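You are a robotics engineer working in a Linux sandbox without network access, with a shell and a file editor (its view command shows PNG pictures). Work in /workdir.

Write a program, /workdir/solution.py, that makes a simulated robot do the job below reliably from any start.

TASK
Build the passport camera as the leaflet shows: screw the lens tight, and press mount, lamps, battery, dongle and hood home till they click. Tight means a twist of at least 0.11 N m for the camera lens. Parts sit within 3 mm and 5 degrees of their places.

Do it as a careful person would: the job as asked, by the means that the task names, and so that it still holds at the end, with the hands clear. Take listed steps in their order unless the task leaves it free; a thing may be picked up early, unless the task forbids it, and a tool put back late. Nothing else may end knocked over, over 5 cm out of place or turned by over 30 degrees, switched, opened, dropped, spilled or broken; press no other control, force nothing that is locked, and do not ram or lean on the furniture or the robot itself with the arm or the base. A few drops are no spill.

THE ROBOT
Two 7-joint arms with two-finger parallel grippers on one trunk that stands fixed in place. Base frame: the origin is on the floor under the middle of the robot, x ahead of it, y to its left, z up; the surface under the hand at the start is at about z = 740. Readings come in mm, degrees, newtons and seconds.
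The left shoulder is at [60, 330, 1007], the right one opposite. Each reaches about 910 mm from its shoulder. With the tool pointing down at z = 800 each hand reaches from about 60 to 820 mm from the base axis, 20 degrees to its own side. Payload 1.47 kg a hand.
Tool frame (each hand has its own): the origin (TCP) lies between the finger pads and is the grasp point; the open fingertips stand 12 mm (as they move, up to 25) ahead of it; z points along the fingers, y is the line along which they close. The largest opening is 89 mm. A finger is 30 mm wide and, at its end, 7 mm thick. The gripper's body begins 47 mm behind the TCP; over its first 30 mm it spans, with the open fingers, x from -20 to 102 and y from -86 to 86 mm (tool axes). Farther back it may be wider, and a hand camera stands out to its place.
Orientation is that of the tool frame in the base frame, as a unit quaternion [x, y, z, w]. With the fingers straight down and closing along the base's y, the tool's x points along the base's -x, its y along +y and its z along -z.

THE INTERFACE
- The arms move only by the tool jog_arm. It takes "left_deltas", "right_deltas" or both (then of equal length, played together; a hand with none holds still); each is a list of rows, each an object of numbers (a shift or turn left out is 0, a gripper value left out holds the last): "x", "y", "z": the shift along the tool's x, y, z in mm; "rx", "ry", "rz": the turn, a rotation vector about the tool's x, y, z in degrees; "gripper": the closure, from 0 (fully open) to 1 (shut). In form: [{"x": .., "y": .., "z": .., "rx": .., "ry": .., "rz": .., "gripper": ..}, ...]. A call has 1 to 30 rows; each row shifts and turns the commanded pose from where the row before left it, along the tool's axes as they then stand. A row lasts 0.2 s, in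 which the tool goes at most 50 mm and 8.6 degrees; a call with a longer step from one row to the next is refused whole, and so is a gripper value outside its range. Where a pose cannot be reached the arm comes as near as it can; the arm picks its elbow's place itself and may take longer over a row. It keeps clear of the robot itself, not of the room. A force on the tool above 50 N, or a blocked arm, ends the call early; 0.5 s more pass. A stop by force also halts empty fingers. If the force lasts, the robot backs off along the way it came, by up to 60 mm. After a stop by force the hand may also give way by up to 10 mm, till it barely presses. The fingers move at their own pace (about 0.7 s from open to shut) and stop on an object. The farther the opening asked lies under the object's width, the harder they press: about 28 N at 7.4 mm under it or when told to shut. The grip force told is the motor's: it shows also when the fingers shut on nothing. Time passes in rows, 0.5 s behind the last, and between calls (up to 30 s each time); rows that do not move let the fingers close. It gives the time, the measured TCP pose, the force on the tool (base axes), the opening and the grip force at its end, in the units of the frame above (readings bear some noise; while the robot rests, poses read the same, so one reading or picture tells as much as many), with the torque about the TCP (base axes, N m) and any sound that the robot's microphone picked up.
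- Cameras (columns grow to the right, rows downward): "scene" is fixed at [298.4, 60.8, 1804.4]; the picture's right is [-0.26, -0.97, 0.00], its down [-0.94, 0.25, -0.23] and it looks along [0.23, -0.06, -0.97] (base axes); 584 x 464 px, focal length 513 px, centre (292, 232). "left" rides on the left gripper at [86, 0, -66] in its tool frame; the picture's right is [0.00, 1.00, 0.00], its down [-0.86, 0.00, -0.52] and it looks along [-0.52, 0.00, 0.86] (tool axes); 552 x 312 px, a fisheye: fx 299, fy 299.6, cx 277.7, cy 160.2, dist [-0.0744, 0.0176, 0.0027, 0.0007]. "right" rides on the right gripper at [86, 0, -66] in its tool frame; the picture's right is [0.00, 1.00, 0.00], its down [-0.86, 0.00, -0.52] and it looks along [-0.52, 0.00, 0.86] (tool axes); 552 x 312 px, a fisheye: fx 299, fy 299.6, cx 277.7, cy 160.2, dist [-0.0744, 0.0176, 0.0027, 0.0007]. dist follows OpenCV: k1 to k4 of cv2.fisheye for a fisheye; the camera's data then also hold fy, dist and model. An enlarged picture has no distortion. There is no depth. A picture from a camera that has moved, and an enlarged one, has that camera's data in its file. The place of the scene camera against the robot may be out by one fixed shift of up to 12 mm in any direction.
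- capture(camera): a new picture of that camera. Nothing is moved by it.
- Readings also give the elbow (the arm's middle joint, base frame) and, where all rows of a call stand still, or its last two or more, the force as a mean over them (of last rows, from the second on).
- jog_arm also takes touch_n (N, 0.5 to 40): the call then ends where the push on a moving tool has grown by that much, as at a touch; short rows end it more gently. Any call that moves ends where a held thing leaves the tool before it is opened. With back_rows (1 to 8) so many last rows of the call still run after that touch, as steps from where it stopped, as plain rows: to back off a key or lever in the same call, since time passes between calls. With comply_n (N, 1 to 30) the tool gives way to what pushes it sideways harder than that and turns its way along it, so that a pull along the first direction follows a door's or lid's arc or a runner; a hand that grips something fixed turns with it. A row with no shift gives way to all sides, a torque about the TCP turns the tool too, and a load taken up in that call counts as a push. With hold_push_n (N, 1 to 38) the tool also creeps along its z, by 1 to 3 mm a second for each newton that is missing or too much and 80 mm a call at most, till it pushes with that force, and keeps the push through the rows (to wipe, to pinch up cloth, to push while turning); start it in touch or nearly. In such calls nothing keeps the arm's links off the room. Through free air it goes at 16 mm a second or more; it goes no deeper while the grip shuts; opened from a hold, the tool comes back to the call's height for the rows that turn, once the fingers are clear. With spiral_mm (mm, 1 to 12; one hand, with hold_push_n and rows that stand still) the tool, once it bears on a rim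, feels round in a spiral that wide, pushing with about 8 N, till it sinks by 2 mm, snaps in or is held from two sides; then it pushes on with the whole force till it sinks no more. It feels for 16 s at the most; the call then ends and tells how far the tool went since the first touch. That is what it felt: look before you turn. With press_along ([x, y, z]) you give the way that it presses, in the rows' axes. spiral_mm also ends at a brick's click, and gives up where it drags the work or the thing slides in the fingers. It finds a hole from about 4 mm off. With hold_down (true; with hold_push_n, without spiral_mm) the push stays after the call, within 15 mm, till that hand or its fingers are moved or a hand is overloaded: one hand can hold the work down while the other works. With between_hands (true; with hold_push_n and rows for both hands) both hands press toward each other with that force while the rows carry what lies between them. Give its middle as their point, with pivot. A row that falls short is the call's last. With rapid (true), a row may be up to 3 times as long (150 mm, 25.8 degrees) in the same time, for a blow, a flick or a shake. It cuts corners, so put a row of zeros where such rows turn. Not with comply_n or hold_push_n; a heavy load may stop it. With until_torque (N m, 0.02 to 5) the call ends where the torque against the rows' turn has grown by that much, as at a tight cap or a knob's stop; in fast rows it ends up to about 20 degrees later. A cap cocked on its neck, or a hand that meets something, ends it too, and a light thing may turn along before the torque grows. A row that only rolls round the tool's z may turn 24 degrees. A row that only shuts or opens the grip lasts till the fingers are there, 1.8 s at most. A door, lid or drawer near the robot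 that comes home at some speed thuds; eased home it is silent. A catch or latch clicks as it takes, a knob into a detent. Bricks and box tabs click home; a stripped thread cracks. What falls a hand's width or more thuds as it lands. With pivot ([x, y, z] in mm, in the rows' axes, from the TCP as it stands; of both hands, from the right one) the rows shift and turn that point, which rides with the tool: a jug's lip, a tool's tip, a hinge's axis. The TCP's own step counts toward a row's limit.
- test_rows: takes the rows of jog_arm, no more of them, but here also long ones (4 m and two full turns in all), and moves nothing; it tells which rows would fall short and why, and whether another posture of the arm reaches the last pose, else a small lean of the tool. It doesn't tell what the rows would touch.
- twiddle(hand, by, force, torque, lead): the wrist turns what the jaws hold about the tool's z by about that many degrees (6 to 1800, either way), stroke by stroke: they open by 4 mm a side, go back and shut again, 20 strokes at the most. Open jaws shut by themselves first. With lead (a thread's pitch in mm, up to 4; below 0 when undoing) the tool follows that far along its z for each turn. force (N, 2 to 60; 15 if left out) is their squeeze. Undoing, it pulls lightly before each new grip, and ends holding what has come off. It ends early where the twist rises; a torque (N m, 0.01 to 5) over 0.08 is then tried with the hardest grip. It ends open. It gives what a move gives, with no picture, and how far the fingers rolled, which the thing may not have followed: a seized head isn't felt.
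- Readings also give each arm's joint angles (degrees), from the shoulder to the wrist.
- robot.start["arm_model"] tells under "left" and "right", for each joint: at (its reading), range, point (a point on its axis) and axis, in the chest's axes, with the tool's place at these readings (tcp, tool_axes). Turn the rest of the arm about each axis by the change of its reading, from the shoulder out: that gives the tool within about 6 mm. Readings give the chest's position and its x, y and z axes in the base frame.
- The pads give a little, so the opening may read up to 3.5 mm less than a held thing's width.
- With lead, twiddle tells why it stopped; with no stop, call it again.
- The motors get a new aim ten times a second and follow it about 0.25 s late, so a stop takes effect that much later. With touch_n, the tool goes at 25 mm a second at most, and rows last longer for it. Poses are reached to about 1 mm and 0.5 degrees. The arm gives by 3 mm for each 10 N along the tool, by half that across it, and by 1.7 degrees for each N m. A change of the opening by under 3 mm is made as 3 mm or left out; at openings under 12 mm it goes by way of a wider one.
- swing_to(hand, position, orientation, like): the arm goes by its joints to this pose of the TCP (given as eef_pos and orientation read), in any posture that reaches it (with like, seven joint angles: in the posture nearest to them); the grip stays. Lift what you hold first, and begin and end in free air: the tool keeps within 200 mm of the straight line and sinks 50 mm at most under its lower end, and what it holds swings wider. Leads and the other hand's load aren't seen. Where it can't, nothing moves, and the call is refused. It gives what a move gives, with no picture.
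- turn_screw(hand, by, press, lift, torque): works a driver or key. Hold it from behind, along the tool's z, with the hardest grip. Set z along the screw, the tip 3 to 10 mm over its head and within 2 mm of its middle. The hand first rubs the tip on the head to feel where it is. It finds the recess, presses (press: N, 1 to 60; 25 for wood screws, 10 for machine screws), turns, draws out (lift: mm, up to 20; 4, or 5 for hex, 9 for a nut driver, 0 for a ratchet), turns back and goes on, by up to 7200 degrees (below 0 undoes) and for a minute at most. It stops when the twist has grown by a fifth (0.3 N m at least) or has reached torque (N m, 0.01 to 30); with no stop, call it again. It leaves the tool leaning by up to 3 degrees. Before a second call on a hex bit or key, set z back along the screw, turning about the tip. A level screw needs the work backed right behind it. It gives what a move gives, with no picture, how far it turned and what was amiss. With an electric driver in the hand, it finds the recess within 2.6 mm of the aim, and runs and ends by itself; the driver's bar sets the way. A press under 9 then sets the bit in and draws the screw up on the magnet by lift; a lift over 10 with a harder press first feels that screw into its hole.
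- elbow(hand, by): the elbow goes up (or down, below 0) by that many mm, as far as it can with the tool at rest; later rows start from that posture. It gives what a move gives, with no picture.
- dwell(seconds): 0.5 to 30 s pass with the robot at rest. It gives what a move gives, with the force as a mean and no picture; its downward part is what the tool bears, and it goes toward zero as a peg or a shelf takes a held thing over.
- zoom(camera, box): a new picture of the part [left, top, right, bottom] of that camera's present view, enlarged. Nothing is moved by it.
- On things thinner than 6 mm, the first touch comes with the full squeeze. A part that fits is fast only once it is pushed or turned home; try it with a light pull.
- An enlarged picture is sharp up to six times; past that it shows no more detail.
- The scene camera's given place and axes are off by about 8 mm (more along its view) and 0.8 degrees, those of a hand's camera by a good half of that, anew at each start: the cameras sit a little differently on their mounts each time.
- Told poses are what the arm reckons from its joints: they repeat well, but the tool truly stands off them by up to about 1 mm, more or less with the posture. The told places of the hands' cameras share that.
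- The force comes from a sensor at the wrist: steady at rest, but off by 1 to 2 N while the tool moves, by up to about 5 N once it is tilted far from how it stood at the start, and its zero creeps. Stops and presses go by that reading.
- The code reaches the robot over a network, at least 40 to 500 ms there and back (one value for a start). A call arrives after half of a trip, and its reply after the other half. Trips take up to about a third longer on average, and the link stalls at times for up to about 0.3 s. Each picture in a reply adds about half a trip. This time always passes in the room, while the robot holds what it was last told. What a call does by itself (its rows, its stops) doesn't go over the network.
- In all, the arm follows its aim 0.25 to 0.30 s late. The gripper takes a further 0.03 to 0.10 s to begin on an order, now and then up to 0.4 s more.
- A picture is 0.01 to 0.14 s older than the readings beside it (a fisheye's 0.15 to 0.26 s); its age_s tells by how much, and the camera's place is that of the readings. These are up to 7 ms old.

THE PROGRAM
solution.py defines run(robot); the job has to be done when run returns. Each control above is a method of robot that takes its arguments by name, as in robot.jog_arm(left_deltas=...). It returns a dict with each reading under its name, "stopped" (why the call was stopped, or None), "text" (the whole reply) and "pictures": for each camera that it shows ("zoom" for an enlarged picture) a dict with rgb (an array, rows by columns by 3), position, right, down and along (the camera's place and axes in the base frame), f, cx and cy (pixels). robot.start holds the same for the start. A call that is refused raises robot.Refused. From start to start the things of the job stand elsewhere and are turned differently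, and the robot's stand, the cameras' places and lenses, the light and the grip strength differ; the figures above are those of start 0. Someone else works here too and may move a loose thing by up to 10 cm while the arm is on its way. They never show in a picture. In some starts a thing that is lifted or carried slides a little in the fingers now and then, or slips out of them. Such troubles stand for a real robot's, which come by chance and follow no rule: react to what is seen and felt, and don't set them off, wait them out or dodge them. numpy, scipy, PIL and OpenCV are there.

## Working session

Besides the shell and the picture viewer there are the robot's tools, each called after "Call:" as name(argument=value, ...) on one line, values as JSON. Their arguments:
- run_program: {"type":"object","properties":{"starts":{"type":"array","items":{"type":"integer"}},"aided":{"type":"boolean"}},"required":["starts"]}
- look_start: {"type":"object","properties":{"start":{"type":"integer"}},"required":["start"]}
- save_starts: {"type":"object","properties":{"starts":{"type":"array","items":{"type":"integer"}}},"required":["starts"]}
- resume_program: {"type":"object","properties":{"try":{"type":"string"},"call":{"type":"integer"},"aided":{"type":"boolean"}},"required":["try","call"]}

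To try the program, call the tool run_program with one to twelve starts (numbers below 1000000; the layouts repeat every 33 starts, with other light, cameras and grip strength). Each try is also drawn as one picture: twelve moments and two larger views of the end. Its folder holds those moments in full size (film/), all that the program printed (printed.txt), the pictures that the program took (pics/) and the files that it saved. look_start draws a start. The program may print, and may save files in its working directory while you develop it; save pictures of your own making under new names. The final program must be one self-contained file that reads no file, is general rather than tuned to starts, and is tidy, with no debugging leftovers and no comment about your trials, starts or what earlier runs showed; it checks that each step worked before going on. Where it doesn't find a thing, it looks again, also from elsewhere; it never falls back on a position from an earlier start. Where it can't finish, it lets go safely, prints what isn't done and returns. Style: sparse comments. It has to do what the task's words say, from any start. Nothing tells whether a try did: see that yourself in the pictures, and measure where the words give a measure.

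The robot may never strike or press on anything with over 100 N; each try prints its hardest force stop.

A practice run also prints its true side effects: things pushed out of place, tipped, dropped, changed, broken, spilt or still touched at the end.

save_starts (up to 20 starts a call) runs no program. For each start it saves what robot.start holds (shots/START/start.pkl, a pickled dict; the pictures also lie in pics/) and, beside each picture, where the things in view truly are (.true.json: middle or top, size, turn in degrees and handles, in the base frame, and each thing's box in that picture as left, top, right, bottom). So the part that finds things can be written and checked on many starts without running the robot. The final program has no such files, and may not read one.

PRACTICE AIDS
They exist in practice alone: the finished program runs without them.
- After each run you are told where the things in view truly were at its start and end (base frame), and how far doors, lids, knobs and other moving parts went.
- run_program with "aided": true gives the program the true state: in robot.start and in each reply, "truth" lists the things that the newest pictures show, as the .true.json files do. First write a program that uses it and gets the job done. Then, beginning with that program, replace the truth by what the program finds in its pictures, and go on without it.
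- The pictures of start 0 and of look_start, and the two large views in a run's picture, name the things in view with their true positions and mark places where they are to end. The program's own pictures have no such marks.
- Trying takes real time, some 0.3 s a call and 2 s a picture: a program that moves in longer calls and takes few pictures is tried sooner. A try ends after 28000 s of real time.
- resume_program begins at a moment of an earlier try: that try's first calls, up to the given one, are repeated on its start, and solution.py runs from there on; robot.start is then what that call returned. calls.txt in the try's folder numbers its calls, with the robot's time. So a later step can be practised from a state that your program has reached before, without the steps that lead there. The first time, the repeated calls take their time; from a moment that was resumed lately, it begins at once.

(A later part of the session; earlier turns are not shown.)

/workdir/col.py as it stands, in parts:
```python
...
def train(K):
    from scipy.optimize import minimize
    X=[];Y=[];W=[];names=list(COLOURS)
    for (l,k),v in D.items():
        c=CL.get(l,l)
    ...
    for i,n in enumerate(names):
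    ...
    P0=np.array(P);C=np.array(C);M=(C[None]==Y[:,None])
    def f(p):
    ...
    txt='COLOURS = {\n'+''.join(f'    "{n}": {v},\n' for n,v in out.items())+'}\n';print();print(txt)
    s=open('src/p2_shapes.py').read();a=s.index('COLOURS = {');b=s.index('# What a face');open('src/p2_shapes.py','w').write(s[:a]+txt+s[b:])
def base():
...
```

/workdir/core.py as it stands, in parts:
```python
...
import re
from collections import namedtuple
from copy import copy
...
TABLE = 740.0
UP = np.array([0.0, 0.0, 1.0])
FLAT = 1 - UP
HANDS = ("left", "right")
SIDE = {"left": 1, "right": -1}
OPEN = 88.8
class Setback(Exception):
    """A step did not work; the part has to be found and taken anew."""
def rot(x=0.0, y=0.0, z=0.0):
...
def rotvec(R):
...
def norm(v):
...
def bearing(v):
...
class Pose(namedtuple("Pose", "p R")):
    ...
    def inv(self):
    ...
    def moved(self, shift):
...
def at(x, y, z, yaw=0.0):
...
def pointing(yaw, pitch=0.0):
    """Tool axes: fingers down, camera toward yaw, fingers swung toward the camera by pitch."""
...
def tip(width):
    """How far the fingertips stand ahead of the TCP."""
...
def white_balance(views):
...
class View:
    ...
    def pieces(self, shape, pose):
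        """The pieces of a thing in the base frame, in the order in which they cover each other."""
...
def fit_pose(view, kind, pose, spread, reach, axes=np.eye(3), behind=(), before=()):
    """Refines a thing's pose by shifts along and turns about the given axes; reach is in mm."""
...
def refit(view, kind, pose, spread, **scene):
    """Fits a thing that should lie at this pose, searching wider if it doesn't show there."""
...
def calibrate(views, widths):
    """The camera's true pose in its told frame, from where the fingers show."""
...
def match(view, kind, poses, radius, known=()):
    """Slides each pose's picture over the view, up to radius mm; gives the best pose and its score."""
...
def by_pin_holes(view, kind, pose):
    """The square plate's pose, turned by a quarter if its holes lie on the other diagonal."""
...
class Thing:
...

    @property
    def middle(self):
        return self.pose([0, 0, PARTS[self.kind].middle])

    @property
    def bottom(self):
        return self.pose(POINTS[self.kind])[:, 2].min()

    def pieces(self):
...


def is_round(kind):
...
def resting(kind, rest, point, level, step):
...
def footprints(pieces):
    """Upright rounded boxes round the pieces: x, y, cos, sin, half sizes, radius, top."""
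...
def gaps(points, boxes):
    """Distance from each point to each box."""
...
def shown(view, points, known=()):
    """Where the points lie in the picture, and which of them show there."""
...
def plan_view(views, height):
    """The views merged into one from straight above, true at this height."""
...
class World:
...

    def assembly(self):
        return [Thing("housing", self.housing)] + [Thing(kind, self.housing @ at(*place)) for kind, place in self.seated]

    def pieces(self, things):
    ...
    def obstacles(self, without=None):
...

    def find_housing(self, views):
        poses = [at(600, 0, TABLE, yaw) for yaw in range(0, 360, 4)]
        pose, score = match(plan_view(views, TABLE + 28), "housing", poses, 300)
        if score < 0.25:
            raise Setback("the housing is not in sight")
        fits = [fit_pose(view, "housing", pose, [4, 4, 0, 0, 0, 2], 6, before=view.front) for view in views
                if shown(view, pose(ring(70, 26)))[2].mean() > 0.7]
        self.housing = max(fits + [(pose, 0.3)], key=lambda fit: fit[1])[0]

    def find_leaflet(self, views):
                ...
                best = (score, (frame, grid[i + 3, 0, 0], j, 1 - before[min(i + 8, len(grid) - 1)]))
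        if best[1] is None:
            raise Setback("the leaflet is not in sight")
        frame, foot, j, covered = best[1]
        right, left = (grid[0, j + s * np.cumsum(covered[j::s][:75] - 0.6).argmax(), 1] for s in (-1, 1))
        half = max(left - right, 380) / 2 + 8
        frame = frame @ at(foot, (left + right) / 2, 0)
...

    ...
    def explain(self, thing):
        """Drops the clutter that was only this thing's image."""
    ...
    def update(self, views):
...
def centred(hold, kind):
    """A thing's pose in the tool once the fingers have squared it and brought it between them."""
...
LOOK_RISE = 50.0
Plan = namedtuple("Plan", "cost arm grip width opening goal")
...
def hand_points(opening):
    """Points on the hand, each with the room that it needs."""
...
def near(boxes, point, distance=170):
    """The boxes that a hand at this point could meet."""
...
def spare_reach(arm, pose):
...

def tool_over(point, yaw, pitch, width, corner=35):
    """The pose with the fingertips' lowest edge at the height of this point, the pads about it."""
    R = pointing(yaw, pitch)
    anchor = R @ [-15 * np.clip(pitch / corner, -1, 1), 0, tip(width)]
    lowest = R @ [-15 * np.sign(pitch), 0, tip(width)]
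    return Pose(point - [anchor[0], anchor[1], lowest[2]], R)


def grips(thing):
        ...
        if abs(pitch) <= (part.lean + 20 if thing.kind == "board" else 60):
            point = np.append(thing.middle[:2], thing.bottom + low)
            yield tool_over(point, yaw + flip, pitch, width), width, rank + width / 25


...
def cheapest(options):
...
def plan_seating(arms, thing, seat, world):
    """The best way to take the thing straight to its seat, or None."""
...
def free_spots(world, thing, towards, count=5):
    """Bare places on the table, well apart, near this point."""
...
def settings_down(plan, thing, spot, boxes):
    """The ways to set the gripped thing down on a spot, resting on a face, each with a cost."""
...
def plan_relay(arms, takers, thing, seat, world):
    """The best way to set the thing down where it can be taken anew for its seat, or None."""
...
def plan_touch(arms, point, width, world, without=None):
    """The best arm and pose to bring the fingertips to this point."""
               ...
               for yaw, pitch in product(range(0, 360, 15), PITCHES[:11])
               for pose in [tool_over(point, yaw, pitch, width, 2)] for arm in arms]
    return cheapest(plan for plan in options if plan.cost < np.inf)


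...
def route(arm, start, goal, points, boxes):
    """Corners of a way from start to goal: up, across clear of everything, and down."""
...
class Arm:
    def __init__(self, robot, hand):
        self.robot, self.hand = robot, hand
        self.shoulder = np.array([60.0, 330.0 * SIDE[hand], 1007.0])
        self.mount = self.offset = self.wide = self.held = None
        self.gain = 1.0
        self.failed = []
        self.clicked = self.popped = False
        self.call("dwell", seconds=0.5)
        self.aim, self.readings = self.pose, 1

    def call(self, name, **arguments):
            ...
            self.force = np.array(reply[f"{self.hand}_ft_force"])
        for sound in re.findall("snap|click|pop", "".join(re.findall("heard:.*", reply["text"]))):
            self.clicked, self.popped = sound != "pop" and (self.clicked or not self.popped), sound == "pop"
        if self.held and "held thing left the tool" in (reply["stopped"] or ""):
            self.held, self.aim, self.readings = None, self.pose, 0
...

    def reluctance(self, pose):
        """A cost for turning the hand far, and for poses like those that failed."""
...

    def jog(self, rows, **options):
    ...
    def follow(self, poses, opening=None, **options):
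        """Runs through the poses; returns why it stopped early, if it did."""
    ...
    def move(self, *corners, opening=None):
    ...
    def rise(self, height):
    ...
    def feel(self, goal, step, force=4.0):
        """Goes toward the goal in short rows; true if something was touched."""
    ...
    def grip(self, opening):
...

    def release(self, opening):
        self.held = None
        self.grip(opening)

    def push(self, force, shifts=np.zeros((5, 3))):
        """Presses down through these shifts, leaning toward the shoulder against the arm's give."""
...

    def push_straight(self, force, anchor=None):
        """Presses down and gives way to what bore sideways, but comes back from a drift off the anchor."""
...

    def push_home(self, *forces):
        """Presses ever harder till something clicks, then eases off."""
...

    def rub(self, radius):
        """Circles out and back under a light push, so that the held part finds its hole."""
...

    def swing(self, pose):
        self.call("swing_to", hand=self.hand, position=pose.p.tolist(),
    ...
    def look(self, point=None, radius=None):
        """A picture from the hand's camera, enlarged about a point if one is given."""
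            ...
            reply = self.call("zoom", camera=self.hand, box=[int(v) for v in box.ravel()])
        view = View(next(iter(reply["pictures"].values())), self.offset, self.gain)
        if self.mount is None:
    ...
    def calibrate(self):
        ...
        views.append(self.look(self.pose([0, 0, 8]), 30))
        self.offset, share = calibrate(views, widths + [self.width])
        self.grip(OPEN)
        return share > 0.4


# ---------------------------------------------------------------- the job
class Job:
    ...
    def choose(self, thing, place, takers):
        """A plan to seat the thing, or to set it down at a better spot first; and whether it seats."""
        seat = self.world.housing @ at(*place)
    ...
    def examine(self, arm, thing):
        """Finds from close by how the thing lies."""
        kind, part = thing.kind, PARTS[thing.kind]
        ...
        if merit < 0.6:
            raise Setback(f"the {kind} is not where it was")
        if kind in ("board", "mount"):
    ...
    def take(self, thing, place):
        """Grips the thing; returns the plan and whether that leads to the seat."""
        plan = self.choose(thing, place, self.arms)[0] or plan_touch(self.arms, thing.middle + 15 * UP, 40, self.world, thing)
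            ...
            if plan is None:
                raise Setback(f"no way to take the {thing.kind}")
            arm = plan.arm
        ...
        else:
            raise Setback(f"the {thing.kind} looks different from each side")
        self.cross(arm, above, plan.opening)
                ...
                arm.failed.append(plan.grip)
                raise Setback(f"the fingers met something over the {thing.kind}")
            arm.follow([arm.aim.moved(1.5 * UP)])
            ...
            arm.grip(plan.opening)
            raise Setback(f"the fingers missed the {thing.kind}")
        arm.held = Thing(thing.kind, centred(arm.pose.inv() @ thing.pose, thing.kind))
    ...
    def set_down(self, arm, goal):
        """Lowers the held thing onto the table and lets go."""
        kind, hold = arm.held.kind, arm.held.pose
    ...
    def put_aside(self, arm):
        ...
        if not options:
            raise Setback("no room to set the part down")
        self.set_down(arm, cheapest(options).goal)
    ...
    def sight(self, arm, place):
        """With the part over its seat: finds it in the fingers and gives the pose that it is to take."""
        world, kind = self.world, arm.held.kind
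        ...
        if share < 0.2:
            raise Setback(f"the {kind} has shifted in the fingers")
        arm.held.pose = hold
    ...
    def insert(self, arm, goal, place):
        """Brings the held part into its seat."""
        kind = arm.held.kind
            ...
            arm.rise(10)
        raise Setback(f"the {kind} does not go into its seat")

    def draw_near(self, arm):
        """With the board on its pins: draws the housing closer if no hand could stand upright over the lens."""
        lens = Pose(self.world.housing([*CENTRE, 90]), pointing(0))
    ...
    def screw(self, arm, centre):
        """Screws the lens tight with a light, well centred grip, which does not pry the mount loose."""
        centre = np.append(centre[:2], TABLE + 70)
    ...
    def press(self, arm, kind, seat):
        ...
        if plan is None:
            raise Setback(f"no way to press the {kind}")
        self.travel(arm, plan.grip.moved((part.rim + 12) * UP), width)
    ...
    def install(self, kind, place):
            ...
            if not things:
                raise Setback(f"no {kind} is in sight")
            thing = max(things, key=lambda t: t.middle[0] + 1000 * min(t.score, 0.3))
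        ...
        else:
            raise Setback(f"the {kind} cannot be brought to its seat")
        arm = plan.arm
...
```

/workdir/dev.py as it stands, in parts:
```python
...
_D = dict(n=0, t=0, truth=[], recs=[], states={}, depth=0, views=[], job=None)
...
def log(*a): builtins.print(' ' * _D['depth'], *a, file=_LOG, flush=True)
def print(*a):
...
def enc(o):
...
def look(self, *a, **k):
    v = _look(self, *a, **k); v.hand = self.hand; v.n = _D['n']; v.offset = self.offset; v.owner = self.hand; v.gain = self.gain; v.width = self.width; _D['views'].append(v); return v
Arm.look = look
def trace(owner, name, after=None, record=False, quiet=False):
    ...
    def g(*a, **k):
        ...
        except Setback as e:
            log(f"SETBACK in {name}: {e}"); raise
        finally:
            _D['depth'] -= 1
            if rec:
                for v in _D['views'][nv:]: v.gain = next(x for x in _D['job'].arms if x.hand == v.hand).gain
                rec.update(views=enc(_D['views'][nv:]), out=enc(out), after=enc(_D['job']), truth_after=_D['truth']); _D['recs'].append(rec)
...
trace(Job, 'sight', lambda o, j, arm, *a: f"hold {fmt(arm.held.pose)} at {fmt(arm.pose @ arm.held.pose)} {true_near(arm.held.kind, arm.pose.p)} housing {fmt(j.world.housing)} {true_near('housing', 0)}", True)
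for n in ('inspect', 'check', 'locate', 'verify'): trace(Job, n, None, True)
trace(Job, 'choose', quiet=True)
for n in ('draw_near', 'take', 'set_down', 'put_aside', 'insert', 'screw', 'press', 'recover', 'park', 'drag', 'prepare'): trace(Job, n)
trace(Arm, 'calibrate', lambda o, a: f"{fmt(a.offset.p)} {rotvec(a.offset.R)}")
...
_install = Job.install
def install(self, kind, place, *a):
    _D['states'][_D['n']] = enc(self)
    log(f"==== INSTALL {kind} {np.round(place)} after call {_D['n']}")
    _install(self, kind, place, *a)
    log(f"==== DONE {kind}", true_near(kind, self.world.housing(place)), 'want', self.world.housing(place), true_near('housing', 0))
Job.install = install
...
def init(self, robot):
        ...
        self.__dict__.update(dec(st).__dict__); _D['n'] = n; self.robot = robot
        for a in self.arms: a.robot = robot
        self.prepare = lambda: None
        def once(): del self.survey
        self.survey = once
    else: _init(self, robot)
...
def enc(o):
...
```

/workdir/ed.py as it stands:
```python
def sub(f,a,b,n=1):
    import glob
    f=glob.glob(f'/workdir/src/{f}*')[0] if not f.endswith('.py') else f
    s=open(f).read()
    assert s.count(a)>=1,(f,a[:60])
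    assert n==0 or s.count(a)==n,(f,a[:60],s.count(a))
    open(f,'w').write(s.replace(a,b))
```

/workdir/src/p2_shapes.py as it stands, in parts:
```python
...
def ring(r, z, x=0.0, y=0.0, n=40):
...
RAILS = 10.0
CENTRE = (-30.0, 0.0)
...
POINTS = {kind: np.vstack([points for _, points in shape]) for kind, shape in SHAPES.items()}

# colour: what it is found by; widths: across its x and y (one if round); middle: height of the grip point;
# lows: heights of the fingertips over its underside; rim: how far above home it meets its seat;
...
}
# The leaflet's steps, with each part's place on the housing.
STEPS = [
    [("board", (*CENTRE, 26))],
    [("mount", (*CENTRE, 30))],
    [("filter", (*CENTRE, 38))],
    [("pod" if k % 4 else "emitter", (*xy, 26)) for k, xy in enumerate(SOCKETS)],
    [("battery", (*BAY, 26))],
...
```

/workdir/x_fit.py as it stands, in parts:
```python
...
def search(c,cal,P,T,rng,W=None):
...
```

View /workdir/v/a.png

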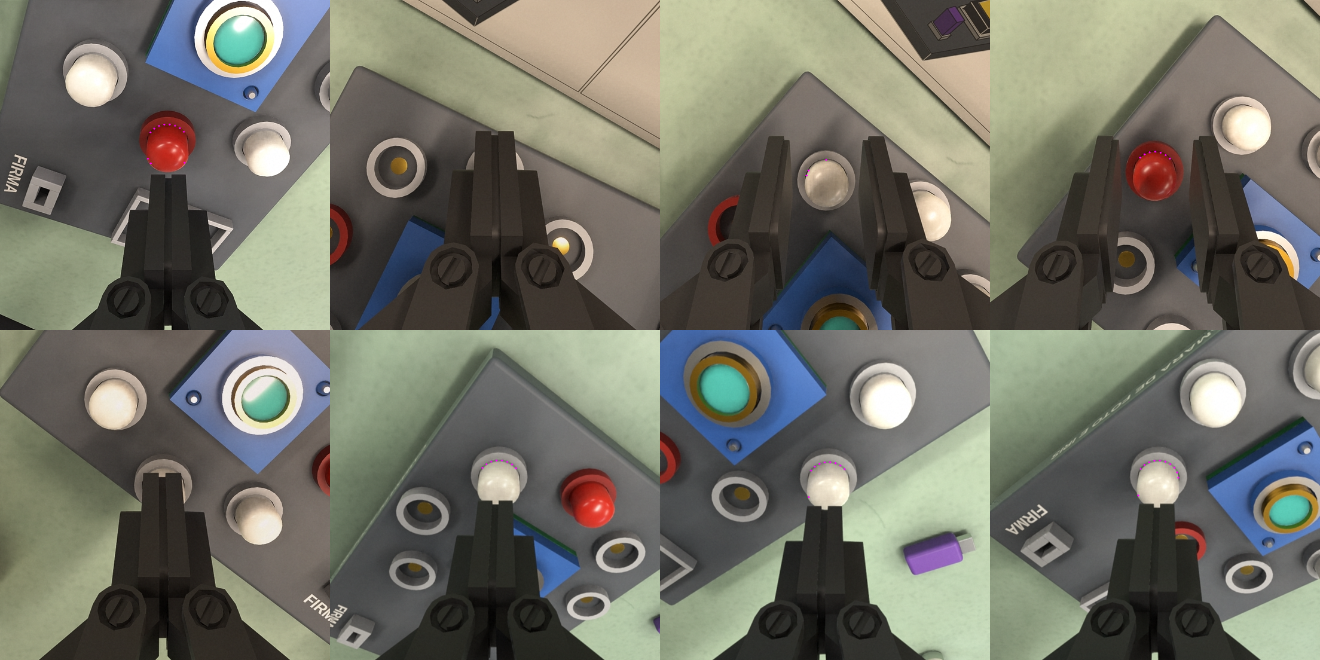

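```bash
cd /workdir && cp -r src v/src_018 && cat > e1.py <<'EOF'
from ed import sub
sub('p1','from collections import namedtuple','from collections import Counter, namedtuple')
s=open('src/p2_shapes.py').read()
a=s.index('# colour: what it is found by');b=s.index("# The leaflet's steps")
s=s[:a]+'''# colour: what it is found by        widths: across its x and y (one if round)
# middle: height of the grip point   lows: heights of the fingertips over its underside
# rim, catch, drop: how far above home it meets its seat, comes to rest in it, may be let go
# press: opening of the fingertips that press it, and height of the face that they press
# base: what it is aimed at          lean: largest tilt of the tool at the seat
# rests: turns by which it may lie
Part = namedtuple("Part", "colour widths middle lows rim catch drop press base lean rests")
UPRIGHT, LYING, FLIPPED, SIDEWAYS = (0, 0), (90, 0), (180, 0), (0, 90)
PARTS = {
    "board": Part("green", (52, 52), 2, (-2, 1), 15, 2, 4, (22, 4), "housing", 25, [UPRIGHT]),
    "mount": Part("blue", (52, 52), 4, (1.8,), 11, 2, 0, (19, 14), "housing", 25, [UPRIGHT]),
    "filter": Part("yellow", (24,), 5, (3.2,), 6, 2.8, 4.5, (0, 10), "mount", 15, [UPRIGHT, LYING]),
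    "pod": Part("white", (18.9,), 10, (8, 10), 6, 2, 0, (0, 20.5), "housing", 40, [UPRIGHT, LYING, FLIPPED]),
    "emitter": Part("red", (18.9,), 10, (8, 10), 6, 2, 0, (0, 20.5), "housing", 40, [UPRIGHT, LYING, FLIPPED]),
    "battery": Part("black", (34, 52), 11, (9.5,), 7, 4.2, 0, (0, 21.8), "housing", 32, [UPRIGHT, LYING, SIDEWAYS, FLIPPED]),
    "dongle": Part("purple", (18.6, 12), 32, (25,), 9, 4.5, 0, (0, 44), "housing", 58, [LYING, SIDEWAYS]),
    "lens": Part("black", (42,), 22, (16,), 5.5, 2.3, 4.3, (29, 44), "mount", 0, [UPRIGHT, LYING, FLIPPED]),
    "hood": Part("orange", (51.6,), 18, (10,), 8, 2, 0, (40, 24), "lens", 25, [UPRIGHT, FLIPPED, LYING]),
}
CLICKING = ("mount", "pod", "emitter", "battery", "dongle", "hood")
'''+s[b:]
open('src/p2_shapes.py','w').write(s)

sub('p4','''    def assembly(self):
        return [Thing("housing", self.housing)] + [Thing(kind, self.housing @ at(*place)) for kind, place in self.seated]
''','''    def assembly(self, housing=None):
        housing = housing or self.housing
        return [Thing("housing", housing)] + [Thing(kind, housing @ at(*place)) for kind, place in self.seated]
''')
sub('p4','''    def find_housing(self, views):
        poses = [at(600, 0, TABLE, yaw) for yaw in range(0, 360, 4)]
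        pose, score = match(plan_view(views, TABLE + 28), "housing", poses, 300)
        if score < 0.25:
            raise Setback("the housing is not in sight")
        fits = [fit_pose(view, "housing", pose, [4, 4, 0, 0, 0, 2], 6, before=view.front) for view in views
                if shown(view, pose(ring(70, 26)))[2].mean() > 0.7]
        self.housing = max(fits + [(pose, 0.3)], key=lambda fit: fit[1])[0]
''','''    def levels(self, thing):
        """The heights at which the thing may rest about where it was seen."""
        boxes = footprints(self.pieces(self.assembly()))
        under = gaps(thing.middle[None] * FLAT, boxes)[0] < 0.4 * min(PARTS[thing.kind].widths)
        rails = [TABLE + RAILS] * (thing.kind == "board")
        return sorted({self.level(thing.middle), *np.rint(boxes[under, 7]), *rails})

    def find_housing(self, views):
        poses = [at(600, 0, TABLE, yaw) for yaw in range(0, 360, 4)]
        guesses = [match(plan_view(views, TABLE + 28), "housing", poses, 300)[0], self.housing]
        fits = [fit_pose(view, "housing", pose, [4, 4, 0, 0, 0, 2], 6, before=self.pieces(self.assembly(pose)[1:]) + view.front)
                for pose in guesses if pose for view in views if shown(view, pose(ring(70, 26)))[2].mean() > 0.6]
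        pose, share = max(fits, key=lambda fit: fit[1], default=(None, 0))
        if share < 0.55:
            raise Setback("the housing is not in sight")
        self.housing = pose

    def find_seat(self, view, place, base, cover=()):
        """Finds the housing anew from close by; gives the pose of a place on it, in line with the base part."""
        cover = [*view.front, *cover]
        housing, share = refit(view, "housing", self.housing, [3, 3, 0.7, 0, 0, 1], before=self.pieces(self.assembly()[1:]) + cover)
        if share < 0.35:
            raise Setback("the housing is not where it was")
        self.housing = housing.moved((TABLE - housing.p[2]) * UP)
        seat, assembly = housing @ at(*place), self.assembly(housing)
        for rank, thing in enumerate(assembly[1:], 1):
            if thing.kind == base:
                pose, share = fit_pose(view, base, thing.pose, [1, 1, 2 if base == "lens" else 0.2, 0, 0, 0.5], 1.5,
                                       behind=self.pieces(assembly[:rank]), before=self.pieces(assembly[rank + 1:]) + cover)
                if share > 0.4:
                    seat = seat.moved((pose.p - thing.pose.p) * FLAT)
        return seat
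''')
sub('p4','''        if best[1] is None:
            raise Setback("the leaflet is not in sight")
''','''        if best[1] is None:
            if self.leaflet:
                return
            raise Setback("the leaflet is not in sight")
''')
sub('p5','''def tool_over(point, yaw, pitch, width, corner=35):
    """The pose with the fingertips' lowest edge at the height of this point, the pads about it."""
    R = pointing(yaw, pitch)
    anchor = R @ [-15 * np.clip(pitch / corner, -1, 1), 0, tip(width)]
''','''def tool_over(point, yaw, pitch, width, offset):
    """The pose with the fingertips' lowest edge at this point's height, their middle by offset up the slope from it."""
    R = pointing(yaw, pitch)
    anchor = R @ [-offset * np.sign(pitch), 0, tip(width)]
''')
sub('p5','''            point = np.append(thing.middle[:2], thing.bottom + low)
            yield tool_over(point, yaw + flip, pitch, width), width, rank + width / 25
''','''            offset = min(abs(pitch) * 15 / 35, 15)
            if thing.kind == "filter":
                # So low a ring slips out under the pads unless it lies near their lowest corner.
                offset, low = 10, max(low - 5 * np.sin(np.radians(abs(pitch))), 1.2)
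            point = np.append(thing.middle[:2], thing.bottom + low)
            yield tool_over(point, yaw + flip, pitch, width, offset), width, rank + width / 25
''')
sub('p5','tool_over(point, yaw, pitch, width, 2)','tool_over(point, yaw, pitch, width, 15)')

sub('p6','''    def __init__(self, robot, hand):
        self.robot, self.hand = robot, hand
''','''    def __init__(self, robot, hand, sounds):
        self.robot, self.hand, self.sounds = robot, hand, sounds
''')
sub('p6','''        self.mount = self.offset = self.wide = self.held = None
        self.gain = 1.0
        self.failed = []
        self.clicked = self.popped = False
''','''        self.mount = self.offset = self.gain = self.wide = self.held = None
        self.failed = []
''')
sub('p6','''        for sound in re.findall("snap|click|pop", "".join(re.findall("heard:.*", reply["text"]))):
            self.clicked, self.popped = sound != "pop" and (self.clicked or not self.popped), sound == "pop"
''','''        self.sounds.update(re.findall("snap|click|pop", "".join(re.findall("heard:.*", reply["text"]))))
''')
sub('p6','''    def reluctance(self, pose):''','''    @property
    def clicks(self):
        """How many parts have clicked home and not popped out again."""
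        return self.sounds["snap"] + self.sounds["click"] - self.sounds["pop"]

    def reluctance(self, pose):''')
s=open('src/p6_arm.py').read()
a=s.index('    def push(self');b=s.index('    def push_straight')
s=s[:a]+'''    def downward(self):
        """The way to press down, leaning toward the shoulder against the arm's give."""
        outward = (self.pose.p - self.shoulder) * FLAT
        return -UP - 0.28 * self.pose.R[2, 2] ** 2 * outward / norm(outward)

    def push(self, force, shifts=np.zeros((5, 3))):
        rows = [dict(zip("xyz", map(float, shift))) for shift in shifts @ self.pose.R]
        self.jog(rows, hold_push_n=force, press_along=(self.downward() @ self.pose.R).tolist())
        self.aim, self.readings = self.pose, 0

'''+s[b:]
a=s.index('    def push_home');b=s.index('    def rub')
s=s[:a]+'''    def push_home(self, clicks, *forces):
        """Presses ever harder till so many clicks are reached, then eases off."""
        anchor = self.pose.p
        for force in forces:
            if self.clicks < clicks:
                self.push_straight(force, anchor)
        self.push(2)

    def shove(self):
        """Presses a little harder than a held push can."""
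        self.feel(self.aim.moved(50 * self.downward()), 2, 40)
        self.push(2)

    def enclosed(self):
        """Whether the held part, eased off what it rests on, is kept from moving sideways."""
        self.rise(3.2)
        forces = []
        for shift in (2, -4, 2):
            self.jog([{"y": shift}, {}, {}])
            forces.append(self.force @ self.pose.R[:, 1])
        return abs(forces[0] - forces[1]) > 4

'''+s[b:]
open('src/p6_arm.py','w').write(s)
sub('p6','''    def swing(self, pose):''','''    def twiddle(self, degrees, torque):
        """Screws with a light grip and rolls the wrist back; gives the degrees turned and whether the torque was met."""
        reply = self.call("twiddle", hand=self.hand, by=degrees, force=3, torque=torque, lead=1.0)
        self.aim, self.readings = self.pose, 0
        self.grip(60)
        excess = self.joints[6] - np.clip(self.joints[6], -90, 90)
        if excess:
            self.follow([self.aim @ at(0, 0, 0, turn) for turn in np.linspace(0, excess, 13)[1:]])
        return float(re.search(r"rolled: (\\S+)", reply["text"])[1]), "torque" in (reply["stopped"] or "")

    def swing(self, pose):''')
sub('p6','self.offset, self.gain)','self.offset, 1.0 if self.gain is None else self.gain)')
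sub('p6','''        self.offset, share = calibrate(views, widths + [self.width])
        self.grip(OPEN)
        return share > 0.4''','''        offset, share = calibrate(views, widths + [self.width])
        self.grip(OPEN)
        if share < 0.4:
            raise Setback(f"the {self.hand} camera does not show the fingers clearly")
        self.offset = offset''')
EOF
python e1.py
cat > src/p7_task.py <<'EOF'


# ---------------------------------------------------------------- the job

class Job:
    def __init__(self, robot):
        self.sounds = Counter()
        self.arms = [Arm(robot, hand, self.sounds) for hand in HANDS]
        self.world = World()
        self.rounds = 0
        self.pending = None
        self.silent = []

    # ---- getting about

    def travel(self, arm, goal, opening=None):
        for other in self.arms:
            if other is not arm and other.aim.p[1] * SIDE[other.hand] < 200 + max(goal.p[1] * SIDE[other.hand], 60):
                self.park(other)
        self.cross(arm, goal, opening)

    def cross(self, arm, goal, opening=None):
        points = hand_points(round(max(arm.width, opening or 0)))
        if arm.held:
            outline_points = arm.held.pose(POINTS[arm.held.kind][::3])
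            points = np.vstack([points, np.c_[outline_points, np.zeros(len(outline_points))]])
        corners = route(arm, arm.aim, goal, points, self.world.obstacles())
        if opening is not None and norm(corners[0].p - arm.aim.p) > 3 and arm.aim.p[2] < TABLE + 100:
            arm.move(corners.pop(0))
        arm.move(*corners, opening=opening)

    def park(self, arm):
        side = SIDE[arm.hand]
        if arm.aim.p[1] * side < 520 or arm.aim.p[0] > 400:
            self.cross(arm, Pose(np.array([330, 530 * side, 960.0]), pointing(30 * side)))

    def stations(self, arm):
        """The poses to look over the table from; others in each round."""
        shift = [(0, 0), (25, -70), (-25, 60), (10, -120)][self.rounds % 4]
        return [Pose(np.array([x, y * SIDE[arm.hand], 1080.0]), pointing(0, 31 if x < 600 else 36))
                for x, y in np.add([(380, 230), (530, 290), (670, 230)], shift)]

    def prepare(self):
        arms = [arm for arm in self.arms if arm.offset is None]
        for arm in sorted(arms, key=lambda arm: -arm.pose.p[1] * SIDE[arm.hand]):
            arm.swing(self.stations(arm)[0])
        for arm in arms:
            arm.calibrate()

    def go_up(self, arm, pose):
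        """Goes to a high pose and ends in the usual posture."""
        try:
            self.travel(arm, pose, OPEN)
            if np.abs(arm.joints[2::2]).max() < 50:
                return
        except Setback:
            arm.rise(TABLE + 300 - arm.pose.p[2])
        arm.swing(pose)

    def survey(self):
        views = []
        for arm in self.arms:
            stations, own = self.stations(arm), []
            if self.world.housing:
                self.go_up(arm, stations[0])
            for pose in stations:
                arm.move(pose, opening=OPEN)
                own.append(arm.look())
            if arm.gain is None:
                arm.gain = white_balance(own)
                for view in own:
                    view.rgb *= np.float32(arm.gain)
            views += own
        self.world.update(views)

    # ---- taking a part

    def choose(self, thing, place, takers):
        """A plan to seat the thing, or to set it down at a better spot first; and whether it seats."""
        seat = self.world.housing @ at(*place)
        direct = plan_seating(takers, thing, seat, self.world)
        if direct is None or direct.cost > 13:
            relay = plan_relay(self.arms, takers, thing, seat, self.world)
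            if relay and (direct is None or relay.cost + 1 < direct.cost):
                return relay, False
        return direct, True

    def examine(self, arm, thing):
        """Finds from close by how the thing lies."""
        world, kind = self.world, thing.kind
        view = arm.look(thing.middle, 0.5 * np.ptp(POINTS[kind], axis=0).max() + 30)
        behind = world.pieces(world.assembly()) if world.level(thing.middle) > TABLE else []
        options = []
        for rest in PARTS[kind].rests:
            for level in world.levels(thing):
                pose, score = match(view, kind, resting(kind, rest, thing.middle, level, 8), 22)
                turning = 0 if is_round(kind) and abs(pose.R[2, 2]) > 0.9 else 4
                pose, share = fit_pose(view, kind, pose, [2, 2, 0.3, 0, 0, turning], 2.5, behind=behind, before=view.front)
                options.append((share + min(score, 0.5), pose))
            if max(o[0] for o in options) > 1.05:
                break
        merit, pose = max(options, key=lambda o: o[0])
        if merit < 0.6:
            raise Setback(f"the {kind} is not where it was")
        if kind in ("board", "mount"):
            pose = by_pin_holes(view, kind, pose)
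            pose, _ = fit_pose(view, kind, pose, [1, 1, 0.5, 0, 0, 1], 1, behind=behind, before=view.front)
        thing.pose = pose
        world.explain(thing)

    def take(self, thing, place):
        """Grips the thing; returns the plan and whether that leads to the seat."""
        plan = self.choose(thing, place, self.arms)[0] or plan_touch(self.arms, thing.middle + 15 * UP, 40, self.world, thing)
        for _ in range(5):
            if plan is None:
                raise Setback(f"no way to take the {thing.kind}")
            arm = plan.arm
            self.travel(arm, plan.grip.moved(LOOK_RISE * UP), plan.opening)
            self.examine(arm, thing)
            plan, seats = self.choose(thing, place, [arm])
            if plan is None:
                plan = self.choose(thing, place, self.arms)[0]
                continue
            above = plan.grip.moved(LOOK_RISE * UP)
            if norm(above.p - arm.aim.p) < 14 and norm(rotvec(above.R @ arm.aim.R.T)) < 20:
                break
        else:
            raise Setback(f"the {thing.kind} looks different from each side")
        self.cross(arm, above, plan.opening)
        if arm.feel(plan.grip, 4, 5):
            if arm.pose.p[2] > plan.grip.p[2] + 3:
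                arm.failed.append(plan.grip)
                raise Setback(f"the fingers met something over the {thing.kind}")
            arm.follow([arm.aim.moved(1.5 * UP)])
        arm.grip(plan.width - 8)
        if abs(arm.width - plan.width) > 3:
            arm.failed.append(plan.grip)
            arm.grip(plan.opening)
            raise Setback(f"the fingers missed the {thing.kind}")
        arm.held = Thing(thing.kind, centred(arm.pose.inv() @ thing.pose, thing.kind))
        self.world.loose.remove(thing)
        return plan, seats

    def set_down(self, arm, goal):
        """Lowers the held thing onto the table and lets go."""
        tool = goal @ arm.held.pose.inv()
        self.travel(arm, tool.moved(30 * UP))
        if not arm.feel(tool.moved(10 * UP), 4, 5):
            arm.feel(tool.moved(-3 * UP), 1.5)
        self.world.loose.append(Thing(arm.held.kind, goal))
        arm.release(14)
        arm.rise(35)

    def put_aside(self, arm):
        thing = Thing(arm.held.kind, arm.aim @ arm.held.pose)
        plan = Plan(0, arm, arm.aim, arm.width, arm.width, None)
        options = [option._replace(cost=option.cost + rank / 2 + 20 * (1 - option.goal.R[2] @ thing.pose.R[2]) * (thing.kind != "dongle"))
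                   for rank, spot in enumerate(free_spots(self.world, None, thing.middle - [120, 0, 0]))
                   for option in settings_down(plan, thing, spot, near(self.world.obstacles(), spot))]
        if not options:
            raise Setback("no room to set the part down")
        self.set_down(arm, cheapest(options).goal)

    def empty_hands(self):
        for arm in self.arms:
            if arm.pose.p[2] < TABLE + 150:
                arm.rise(25)
            try:
                if arm.held:
                    self.put_aside(arm)
            except Setback:
                if arm.held:
                    arm.feel(arm.aim.moved((TABLE - 3 - Thing(arm.held.kind, arm.aim @ arm.held.pose).bottom) * UP), 2)
                    arm.release(14)
                arm.rise(35)

    # ---- seating a part

    def clicks_due(self):
        return sum(kind in CLICKING for kind, _ in self.world.seated) - len(self.silent)

    def sight(self, arm, place):
        """With the part over its seat: finds it in the fingers and gives the pose that it is to take."""
        world, kind = self.world, arm.held.kind
        view = arm.look(world.housing(place) + (PARTS[kind].rim + 8) * UP, 62)
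        held, share = refit(view, kind, view.tool @ arm.held.pose, [2, 0.4, 1, 0.3, 2, 0.3], axes=view.tool.R,
                            behind=world.pieces(world.assembly()) + view.front)
        if share < 0.2:
            raise Setback(f"the {kind} has shifted in the fingers")
        arm.held.pose = view.tool.inv() @ held
        seat = world.find_seat(view, place, PARTS[kind].base, Thing(kind, held).pieces())
        if is_round(kind):
            return Pose(seat.p, rot(*np.degrees(np.cross(held.R[:, 2], UP))) @ held.R)
        return Pose(seat.p, seat.R if seat.R[:, 0] @ held.R[:, 0] > 0 else seat.R @ rot(z=180))

    def lower(self, arm, home, radius):
        """Lowers the held part toward this pose of the tool and feels round; true once it is in its seat."""
        kind = arm.held.kind
        part, clicks = PARTS[kind], arm.clicks + (kind in CLICKING)

        def higher_than(height):
            return not (kind in CLICKING and arm.clicks >= clicks) and arm.pose.p[2] - home.p[2] > height

        arm.move(home.moved((part.rim + 7) * UP))
        # A lens that meets its thread while gripped pries the mount loose, so it is let go just before.
        if not arm.feel(home.moved((part.drop if kind == "lens" else -3) * UP), 1.5) and kind == "lens":
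            return True
        arm.push(5)
        if higher_than(part.catch + 1.2):
            arm.push_straight(4)
            arm.rub(radius)
        arm.push_straight(8)
        arm.push_home(clicks, *(14, 20) if kind in CLICKING else ())
        return not higher_than((part.rim + part.catch) / 2) or arm.enclosed()

    def insert(self, arm, goal, place):
        """Brings the held part into its seat."""
        kind = arm.held.kind
        rim = PARTS[kind].rim
        for radius in (2, 2.5, 3.5, 4):
            self.travel(arm, (goal @ arm.held.pose.inv()).moved(max(rim + 11, 52 - place[2]) * UP))
            goal = self.sight(arm, place)
            home = goal @ arm.held.pose.inv()
            if self.lower(arm, home, radius):
                return
            # It stood on the rim, which tells how far it has slid in the fingers.
            slide = np.clip(arm.pose.p[2] - home.p[2] - rim - 1.5, 0, 6)
            arm.held.pose = arm.held.pose.moved(-slide * arm.pose.R[2])
            arm.rise(10)
        raise Setback(f"the {kind} does not go into its seat")

    def draw_near(self, arm):
        """With the board on its pins: draws the housing closer if no hand could stand upright over the lens."""
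        lens = Pose(self.world.housing([*CENTRE, 90]), pointing(0))
        best = max(self.arms, key=lambda arm: spare_reach(arm, lens))
        lack, way = 18 - spare_reach(best, lens), (best.shoulder - lens.p) * FLAT
        if lack > 0:
            start = arm.pose.p
            arm.feel(arm.aim.moved(min(lack + 8, 40) * way / norm(way)), 2, 25)
            self.world.housing = self.world.housing.moved((arm.pose.p - start) * FLAT)
            arm.push_straight(2)

    def bring(self, kind, place):
        """Fetches a part, by way of a better spot if need be, and lets it go in its seat."""
        world = self.world
        for _ in range(4):
            things = [t for t in world.loose if t.kind == kind]
            if not things:
                raise Setback(f"no {kind} is in sight")
            plan, seats = self.take(max(things, key=lambda t: t.middle[0] + 1000 * min(t.score, 0.3)), place)
            if seats:
                break
            self.set_down(plan.arm, plan.goal)
        else:
            raise Setback(f"the {kind} cannot be brought to its seat")
        arm = plan.arm
        self.insert(arm, plan.goal, place)
        if kind == "board":
            self.draw_near(arm)
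        world.seated.append((kind, place))
        self.pending = kind, place
        arm.release(7)
        arm.rise(TABLE + place[2] + POINTS[kind][:, 2].max() + 18 - (arm.pose.p[2] - tip(arm.width)))

    # ---- making it fast

    def press(self, kind, place, hard=False):
        """Presses a part with the fingertips till all has clicked; gives how far above home it then stands."""
        world, part = self.world, PARTS[kind]
        opening, face = part.press
        seat = world.housing(place)
        plan = plan_touch(self.arms, seat + face * UP, opening, world)
        if plan is None:
            raise Setback(f"no way to press the {kind}")
        arm = plan.arm
        self.travel(arm, plan.grip.moved(25 * UP), opening)
        home = plan.grip.moved((world.find_seat(arm.look(seat, 85), place, None).p - seat) * FLAT)
        arm.move(home.moved((part.rim + 5) * UP))
        if arm.feel(home.moved(-4 * UP), 1.5):
            arm.push(5)
            if arm.pose.p[2] - home.p[2] > part.catch + 1.5 and kind not in CLICKING:
                arm.rub(3)
            if arm.pose.p[2] - home.p[2] < part.rim + 1.5:
                arm.push_home(self.clicks_due(), 10, 18, 24, 28, 32, 35, 38, 38)
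                if hard and arm.clicks < self.clicks_due():
                    arm.shove()
        height = arm.pose.p[2] - home.p[2]
        arm.rise(25)
        if not -2.5 < height < (part.rim + part.catch) / 2:
            world.seated.remove((kind, place))
            self.pending = None
            raise Setback(f"the {kind} is not in its seat")
        return height

    def screw(self, place):
        """Screws the lens tight with a light, well centred grip, which does not pry the mount loose."""
        centre = self.world.housing([*CENTRE, 70])
        arm = min(self.arms, key=lambda arm: norm(arm.aim.p - centre) - 200 * min(spare_reach(arm, Pose(centre + 25 * UP, pointing(0))), 5))
        outward = bearing(centre - arm.shoulder)
        self.travel(arm, Pose(centre + 50 * UP, pointing(outward - 45)), 56)
        centre[:2] = self.world.find_seat(arm.look(centre, 62), place, "lens").p[:2]
        arm.move(Pose(centre + 45 * UP, pointing(outward - 45)))
        if arm.feel(Pose(centre, pointing(outward - 45)), 4, 5):
            raise Setback("the fingers met something beside the lens")
        for turn in (-45, 45):
            arm.move(Pose(centre, pointing(outward + turn)), opening=54)
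            arm.grip(0)
            across_pads = arm.pose.R[:, 1] * FLAT
            centre = centre + across_pads * (across_pads @ (arm.pose.p - centre))
            arm.grip(54)
        for _ in range(6):
            arm.move(Pose(centre, pointing(outward + 45)), opening=54)
            turned, tight = arm.twiddle(600, 0.18)
            if tight and turned < 15:
                arm.rise(55)
                return
        raise Setback("the lens does not get tight")

    def fasten(self, kind, place):
        """Sees to it that the part last brought is home, and that all before it still are."""
        if kind not in CLICKING:
            self.press(kind, place)
        if kind == "lens":
            self.screw(place)
            if self.press(kind, place) > 2:
                raise Setback("the lens is not screwed down")
        stack = [step for step in self.world.seated if step[1][:2] == CENTRE]
        others = [step for step in self.world.seated if step not in stack[:-1] and self.sounds["pop"]]
        others.sort(key=lambda step: norm(np.subtract(step[1], place)))
        for rank, step in enumerate([(kind, place)] * 2 + others):
            if self.arms[0].clicks >= self.clicks_due():
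                return
            self.press(*step, hard=rank == 1)
        self.silent += [kind if kind in CLICKING else "mount"] * (self.clicks_due() - self.arms[0].clicks)

    # ---- the whole

    def remaining(self):
        """The parts still to go on, step by step."""
        steps = [[item for item in step if item not in self.world.seated or item == self.pending] for step in STEPS]
        return [step for step in steps if step]

    def install(self):
        step = self.pending or max(self.remaining()[0], key=lambda item: self.world.housing(item[1])[0])
        if not self.pending:
            self.bring(*step)
        self.fasten(*step)
        self.pending = None

    def build(self):
        setbacks = 0
        while self.remaining() and setbacks < 7 and self.rounds < 30:
            try:
                self.empty_hands()
                self.prepare()
                self.survey()
                while self.remaining():
                    self.install()
                    setbacks = 0
            except (Setback, ValueError, cv2.error) as setback:
                print(f"Looking again: {setback}")
                setbacks += 1
            self.rounds += 1

    def finish(self):
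        self.empty_hands()
        for arm in self.arms:
            try:
                if self.world.housing:
                    self.park(arm)
            except Setback:
                arm.rise(100)
        undone = [f"fit the {kind}" for step in self.remaining() for kind, _ in step]
        undone += [f"click the {kind} home" for kind in self.silent]
        print("Not done: " + ", ".join(undone) if undone else "The camera is built.")


def run(robot):
    job = Job(robot)
    job.build()
    job.finish()
EOF
python - <<'EOF'
from ed import sub
sub('p6','''    def release(self, opening):
        self.held = None
        self.grip(opening)''','''    def release(self, gap):
        self.held = None
        self.grip(min(self.width + gap, OPEN))''')
sub('dev.py','''for n in ('inspect', 'check', 'locate', 'verify'): trace(Job, n, None, True)
''','''trace(Job, 'press', None, True)
trace(Job, 'screw', None, True)
trace(Arm, 'enclosed')
''')
sub('dev.py',"'insert', 'screw', 'press', 'recover', 'park', 'drag', 'prepare')","'insert', 'empty_hands', 'park', 'prepare')")
sub('dev.py','''def install(self, kind, place, *a):
    _D['states'][_D['n']] = enc(self)
    log(f"==== INSTALL {kind} {np.round(place)} after call {_D['n']}")
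    _install(self, kind, place, *a)
''','''def install(self):
    _D['states'][_D['n']] = enc(self)
    kind, place = self.pending or max(self.remaining()[0], key=lambda item: self.world.housing(item[1])[0])
    log(f"==== INSTALL {kind} {np.round(place)} after call {_D['n']}")
    _install(self)
''')
sub('dev.py','''        for a in self.arms: a.robot = robot
        self.prepare = lambda: None
        def once(): del self.survey
        self.survey = once''','''        self.sounds = Counter(self.sounds)
        for a in self.arms: a.robot = robot; a.sounds = self.sounds
        def once(): del self.survey, self.empty_hands
        self.survey = once; self.empty_hands = lambda: None''')
sub('dev.py','''            log(f"SETBACK in {name}: {e}"); raise
''','''            log(f"SETBACK in {name}: {e}"); raise
        except Exception:
            log(traceback.format_exc()); raise
''')
sub('dev.py',"v.gain = self.gain; v.width","v.gain = 1 if self.gain is None else self.gain; v.width")
sub('dev.py',"v.gain = next(x for x in _D['job'].arms if x.hand == v.hand).gain","v.gain = (lambda g: 1 if g is None else g)(next(x for x in _D['job'].arms if x.hand == v.hand).gain)")
EOF
./build.sh dev.py && python -m pyflakes core.py 2>/dev/null; python -c "import core"; sed -n 1,40p t9.py
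```

```text
from dv import *
import time,sys
class FA(Arm):
    def __init__(s,h): s.hand=h;s.shoulder=np.array([60.,330*SIDE[h],1007]);s.failed=[];s.aim=Pose(np.array([330,530*SIDE[h],960.]),pointing(30*SIDE[h]));s.held=None
def world(s):
    w=World();T=truth(s)
    for t in T:
        k=KIND[t['name']]
        if k=='housing':w.housing=tpose(t)
        else:w.loose.append(Thing(k,tpose(t)))
    c=w.housing(slab(115,77.5,0));f=at(max(c[:,0].max()+25,745),w.housing.p[1]-20,740)
    w.leaflet=[solid("mirror", f(slab(95 - z / 4, 218, z - 20, 95 + z / 4 - 10)),f(slab(95 - z / 4, 218, z, 95 + z / 4 - 10))) for z in range(20, 300, 20)]
    return w
for s in map(int,sys.argv[1:]):
    j=Job.__new__(Job);j.arms=[FA(h) for h in HANDS];j.world=w=world(s);o=[];t0=time.time()
    for step in STEPS:
        for kind,place in sorted(step,key=lambda s:-w.housing(s[1])[0]):
            th=[t for t in w.loose if t.kind==kind]
            if not th: w.seated.append((kind,place));continue
            th=max(th,key=lambda t:t.middle[0]);txt=kind[:3]
            for _ in range(3):
                try: p,seats=j.choose(th,place,j.arms)
                except Setback as e: txt+=' FAIL';break
                hold=p.grip.inv()@th.pose;tool=p.goal@hold.inv();a=p.arm
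                txt+=f" {a.hand[0]}{yaw_pitch(p.grip.R)[1]:.0f}"+(f">{yaw_pitch(tool.R)[1]:.0f}" if kind=='dongle' else '')+f":{p.cost:.0f}"
                try:
                    route(a,a.aim,p.grip.moved(50*UP),hand_points(round(p.opening)),w.obstacles())
                    pts=hold(POINTS[kind][::3]);route(a,p.grip,tool.moved((PARTS[kind].rim+11 if seats else 30)*UP),np.r_[hand_points(round(p.width)),np.c_[pts,0*pts[:,0]]],w.obstacles(th))
                except Setback: txt+='NOWAY'
                a.aim=tool.moved(40*UP);th.pose=p.goal
                if seats:break
            w.loose.remove(th);w.seated.append((kind,place));o.append(txt)
    print(s,round(time.time()-t0),'|'.join(o))
```

```bash
cd /workdir && sed 's/for step in STEPS:/for step in STEPS[:3]:/' t9.py > t14.py && ls shots | xargs && (timeout 500 python t14.py 0 1 2 3 4 5 6 7 8 9 & timeout 500 python t14.py 10 11 12 13 14 15 16 17 18 19; wait)
```

```text
0 1 10 11 12 13 14 15 16 17 18 19 2 3 4 5 6 7 8 9
10 0 boa l0:4|mou l0:5|fil r0:4
11 0 boa l0:4|mou l0:5|fil l0:3
12 0 boa l14:6|mou l22:6|fil l14:5
13 0 boa l0:4|mou l0:4|fil l0:3
14 0 boa l0:5|mou l0:4|fil l0:3
15 0 boa l22:7|mou l0:4|fil l0:4
16 0 boa l7:5|mou l14:5|fil l0:4
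17 0 boa l0:5|mou l0:4|fil l0:4
18 0 boa l0:4|mou l0:4|fil l0:4
19 0 boa l0:4|mou l0:4|fil l0:3Traceback (most recent call last):
  File "/workdir/t14.py", line 24, in <module>
    hold=p.grip.inv()@th.pose;tool=p.goal@hold.inv();a=p.arm
         ^^^^^^
AttributeError: 'NoneType' object has no attribute 'grip'
```

```bash
cd /workdir && sed -i "s/                hold=p.grip.inv()/                if p is None: txt+=' NONE'+str(np.round(th.middle));break\n                hold=p.grip.inv()/" t14.py t9.py && timeout 500 python t14.py 0 1 2 3 4 5 6 7 8 9
```

```text
0 1 boa l0:4|mou l30:10 l0:3|fil NONE[764. 160. 745.]
1 0 boa l0:4|mou l0:5|fil l0:3
2 0 boa l0:5|mou l0:5|fil l0:4
3 1 boa l0:4|mou l0:5|fil l22:9 l0:3
4 0 boa l0:5|mou l0:4|fil l0:4
5 1 boa NONE[757. 196. 752.]|mou l0:5|fil r22:10 l0:3
6 0 boa l7:5|mou l7:5|fil l7:5
7 0 boa l7:5|mou l7:6|fil l7:5
8 0 boa l0:5|mou l0:5|fil r0:4
9 0 boa l0:5|mou l0:4|fil l0:4
```

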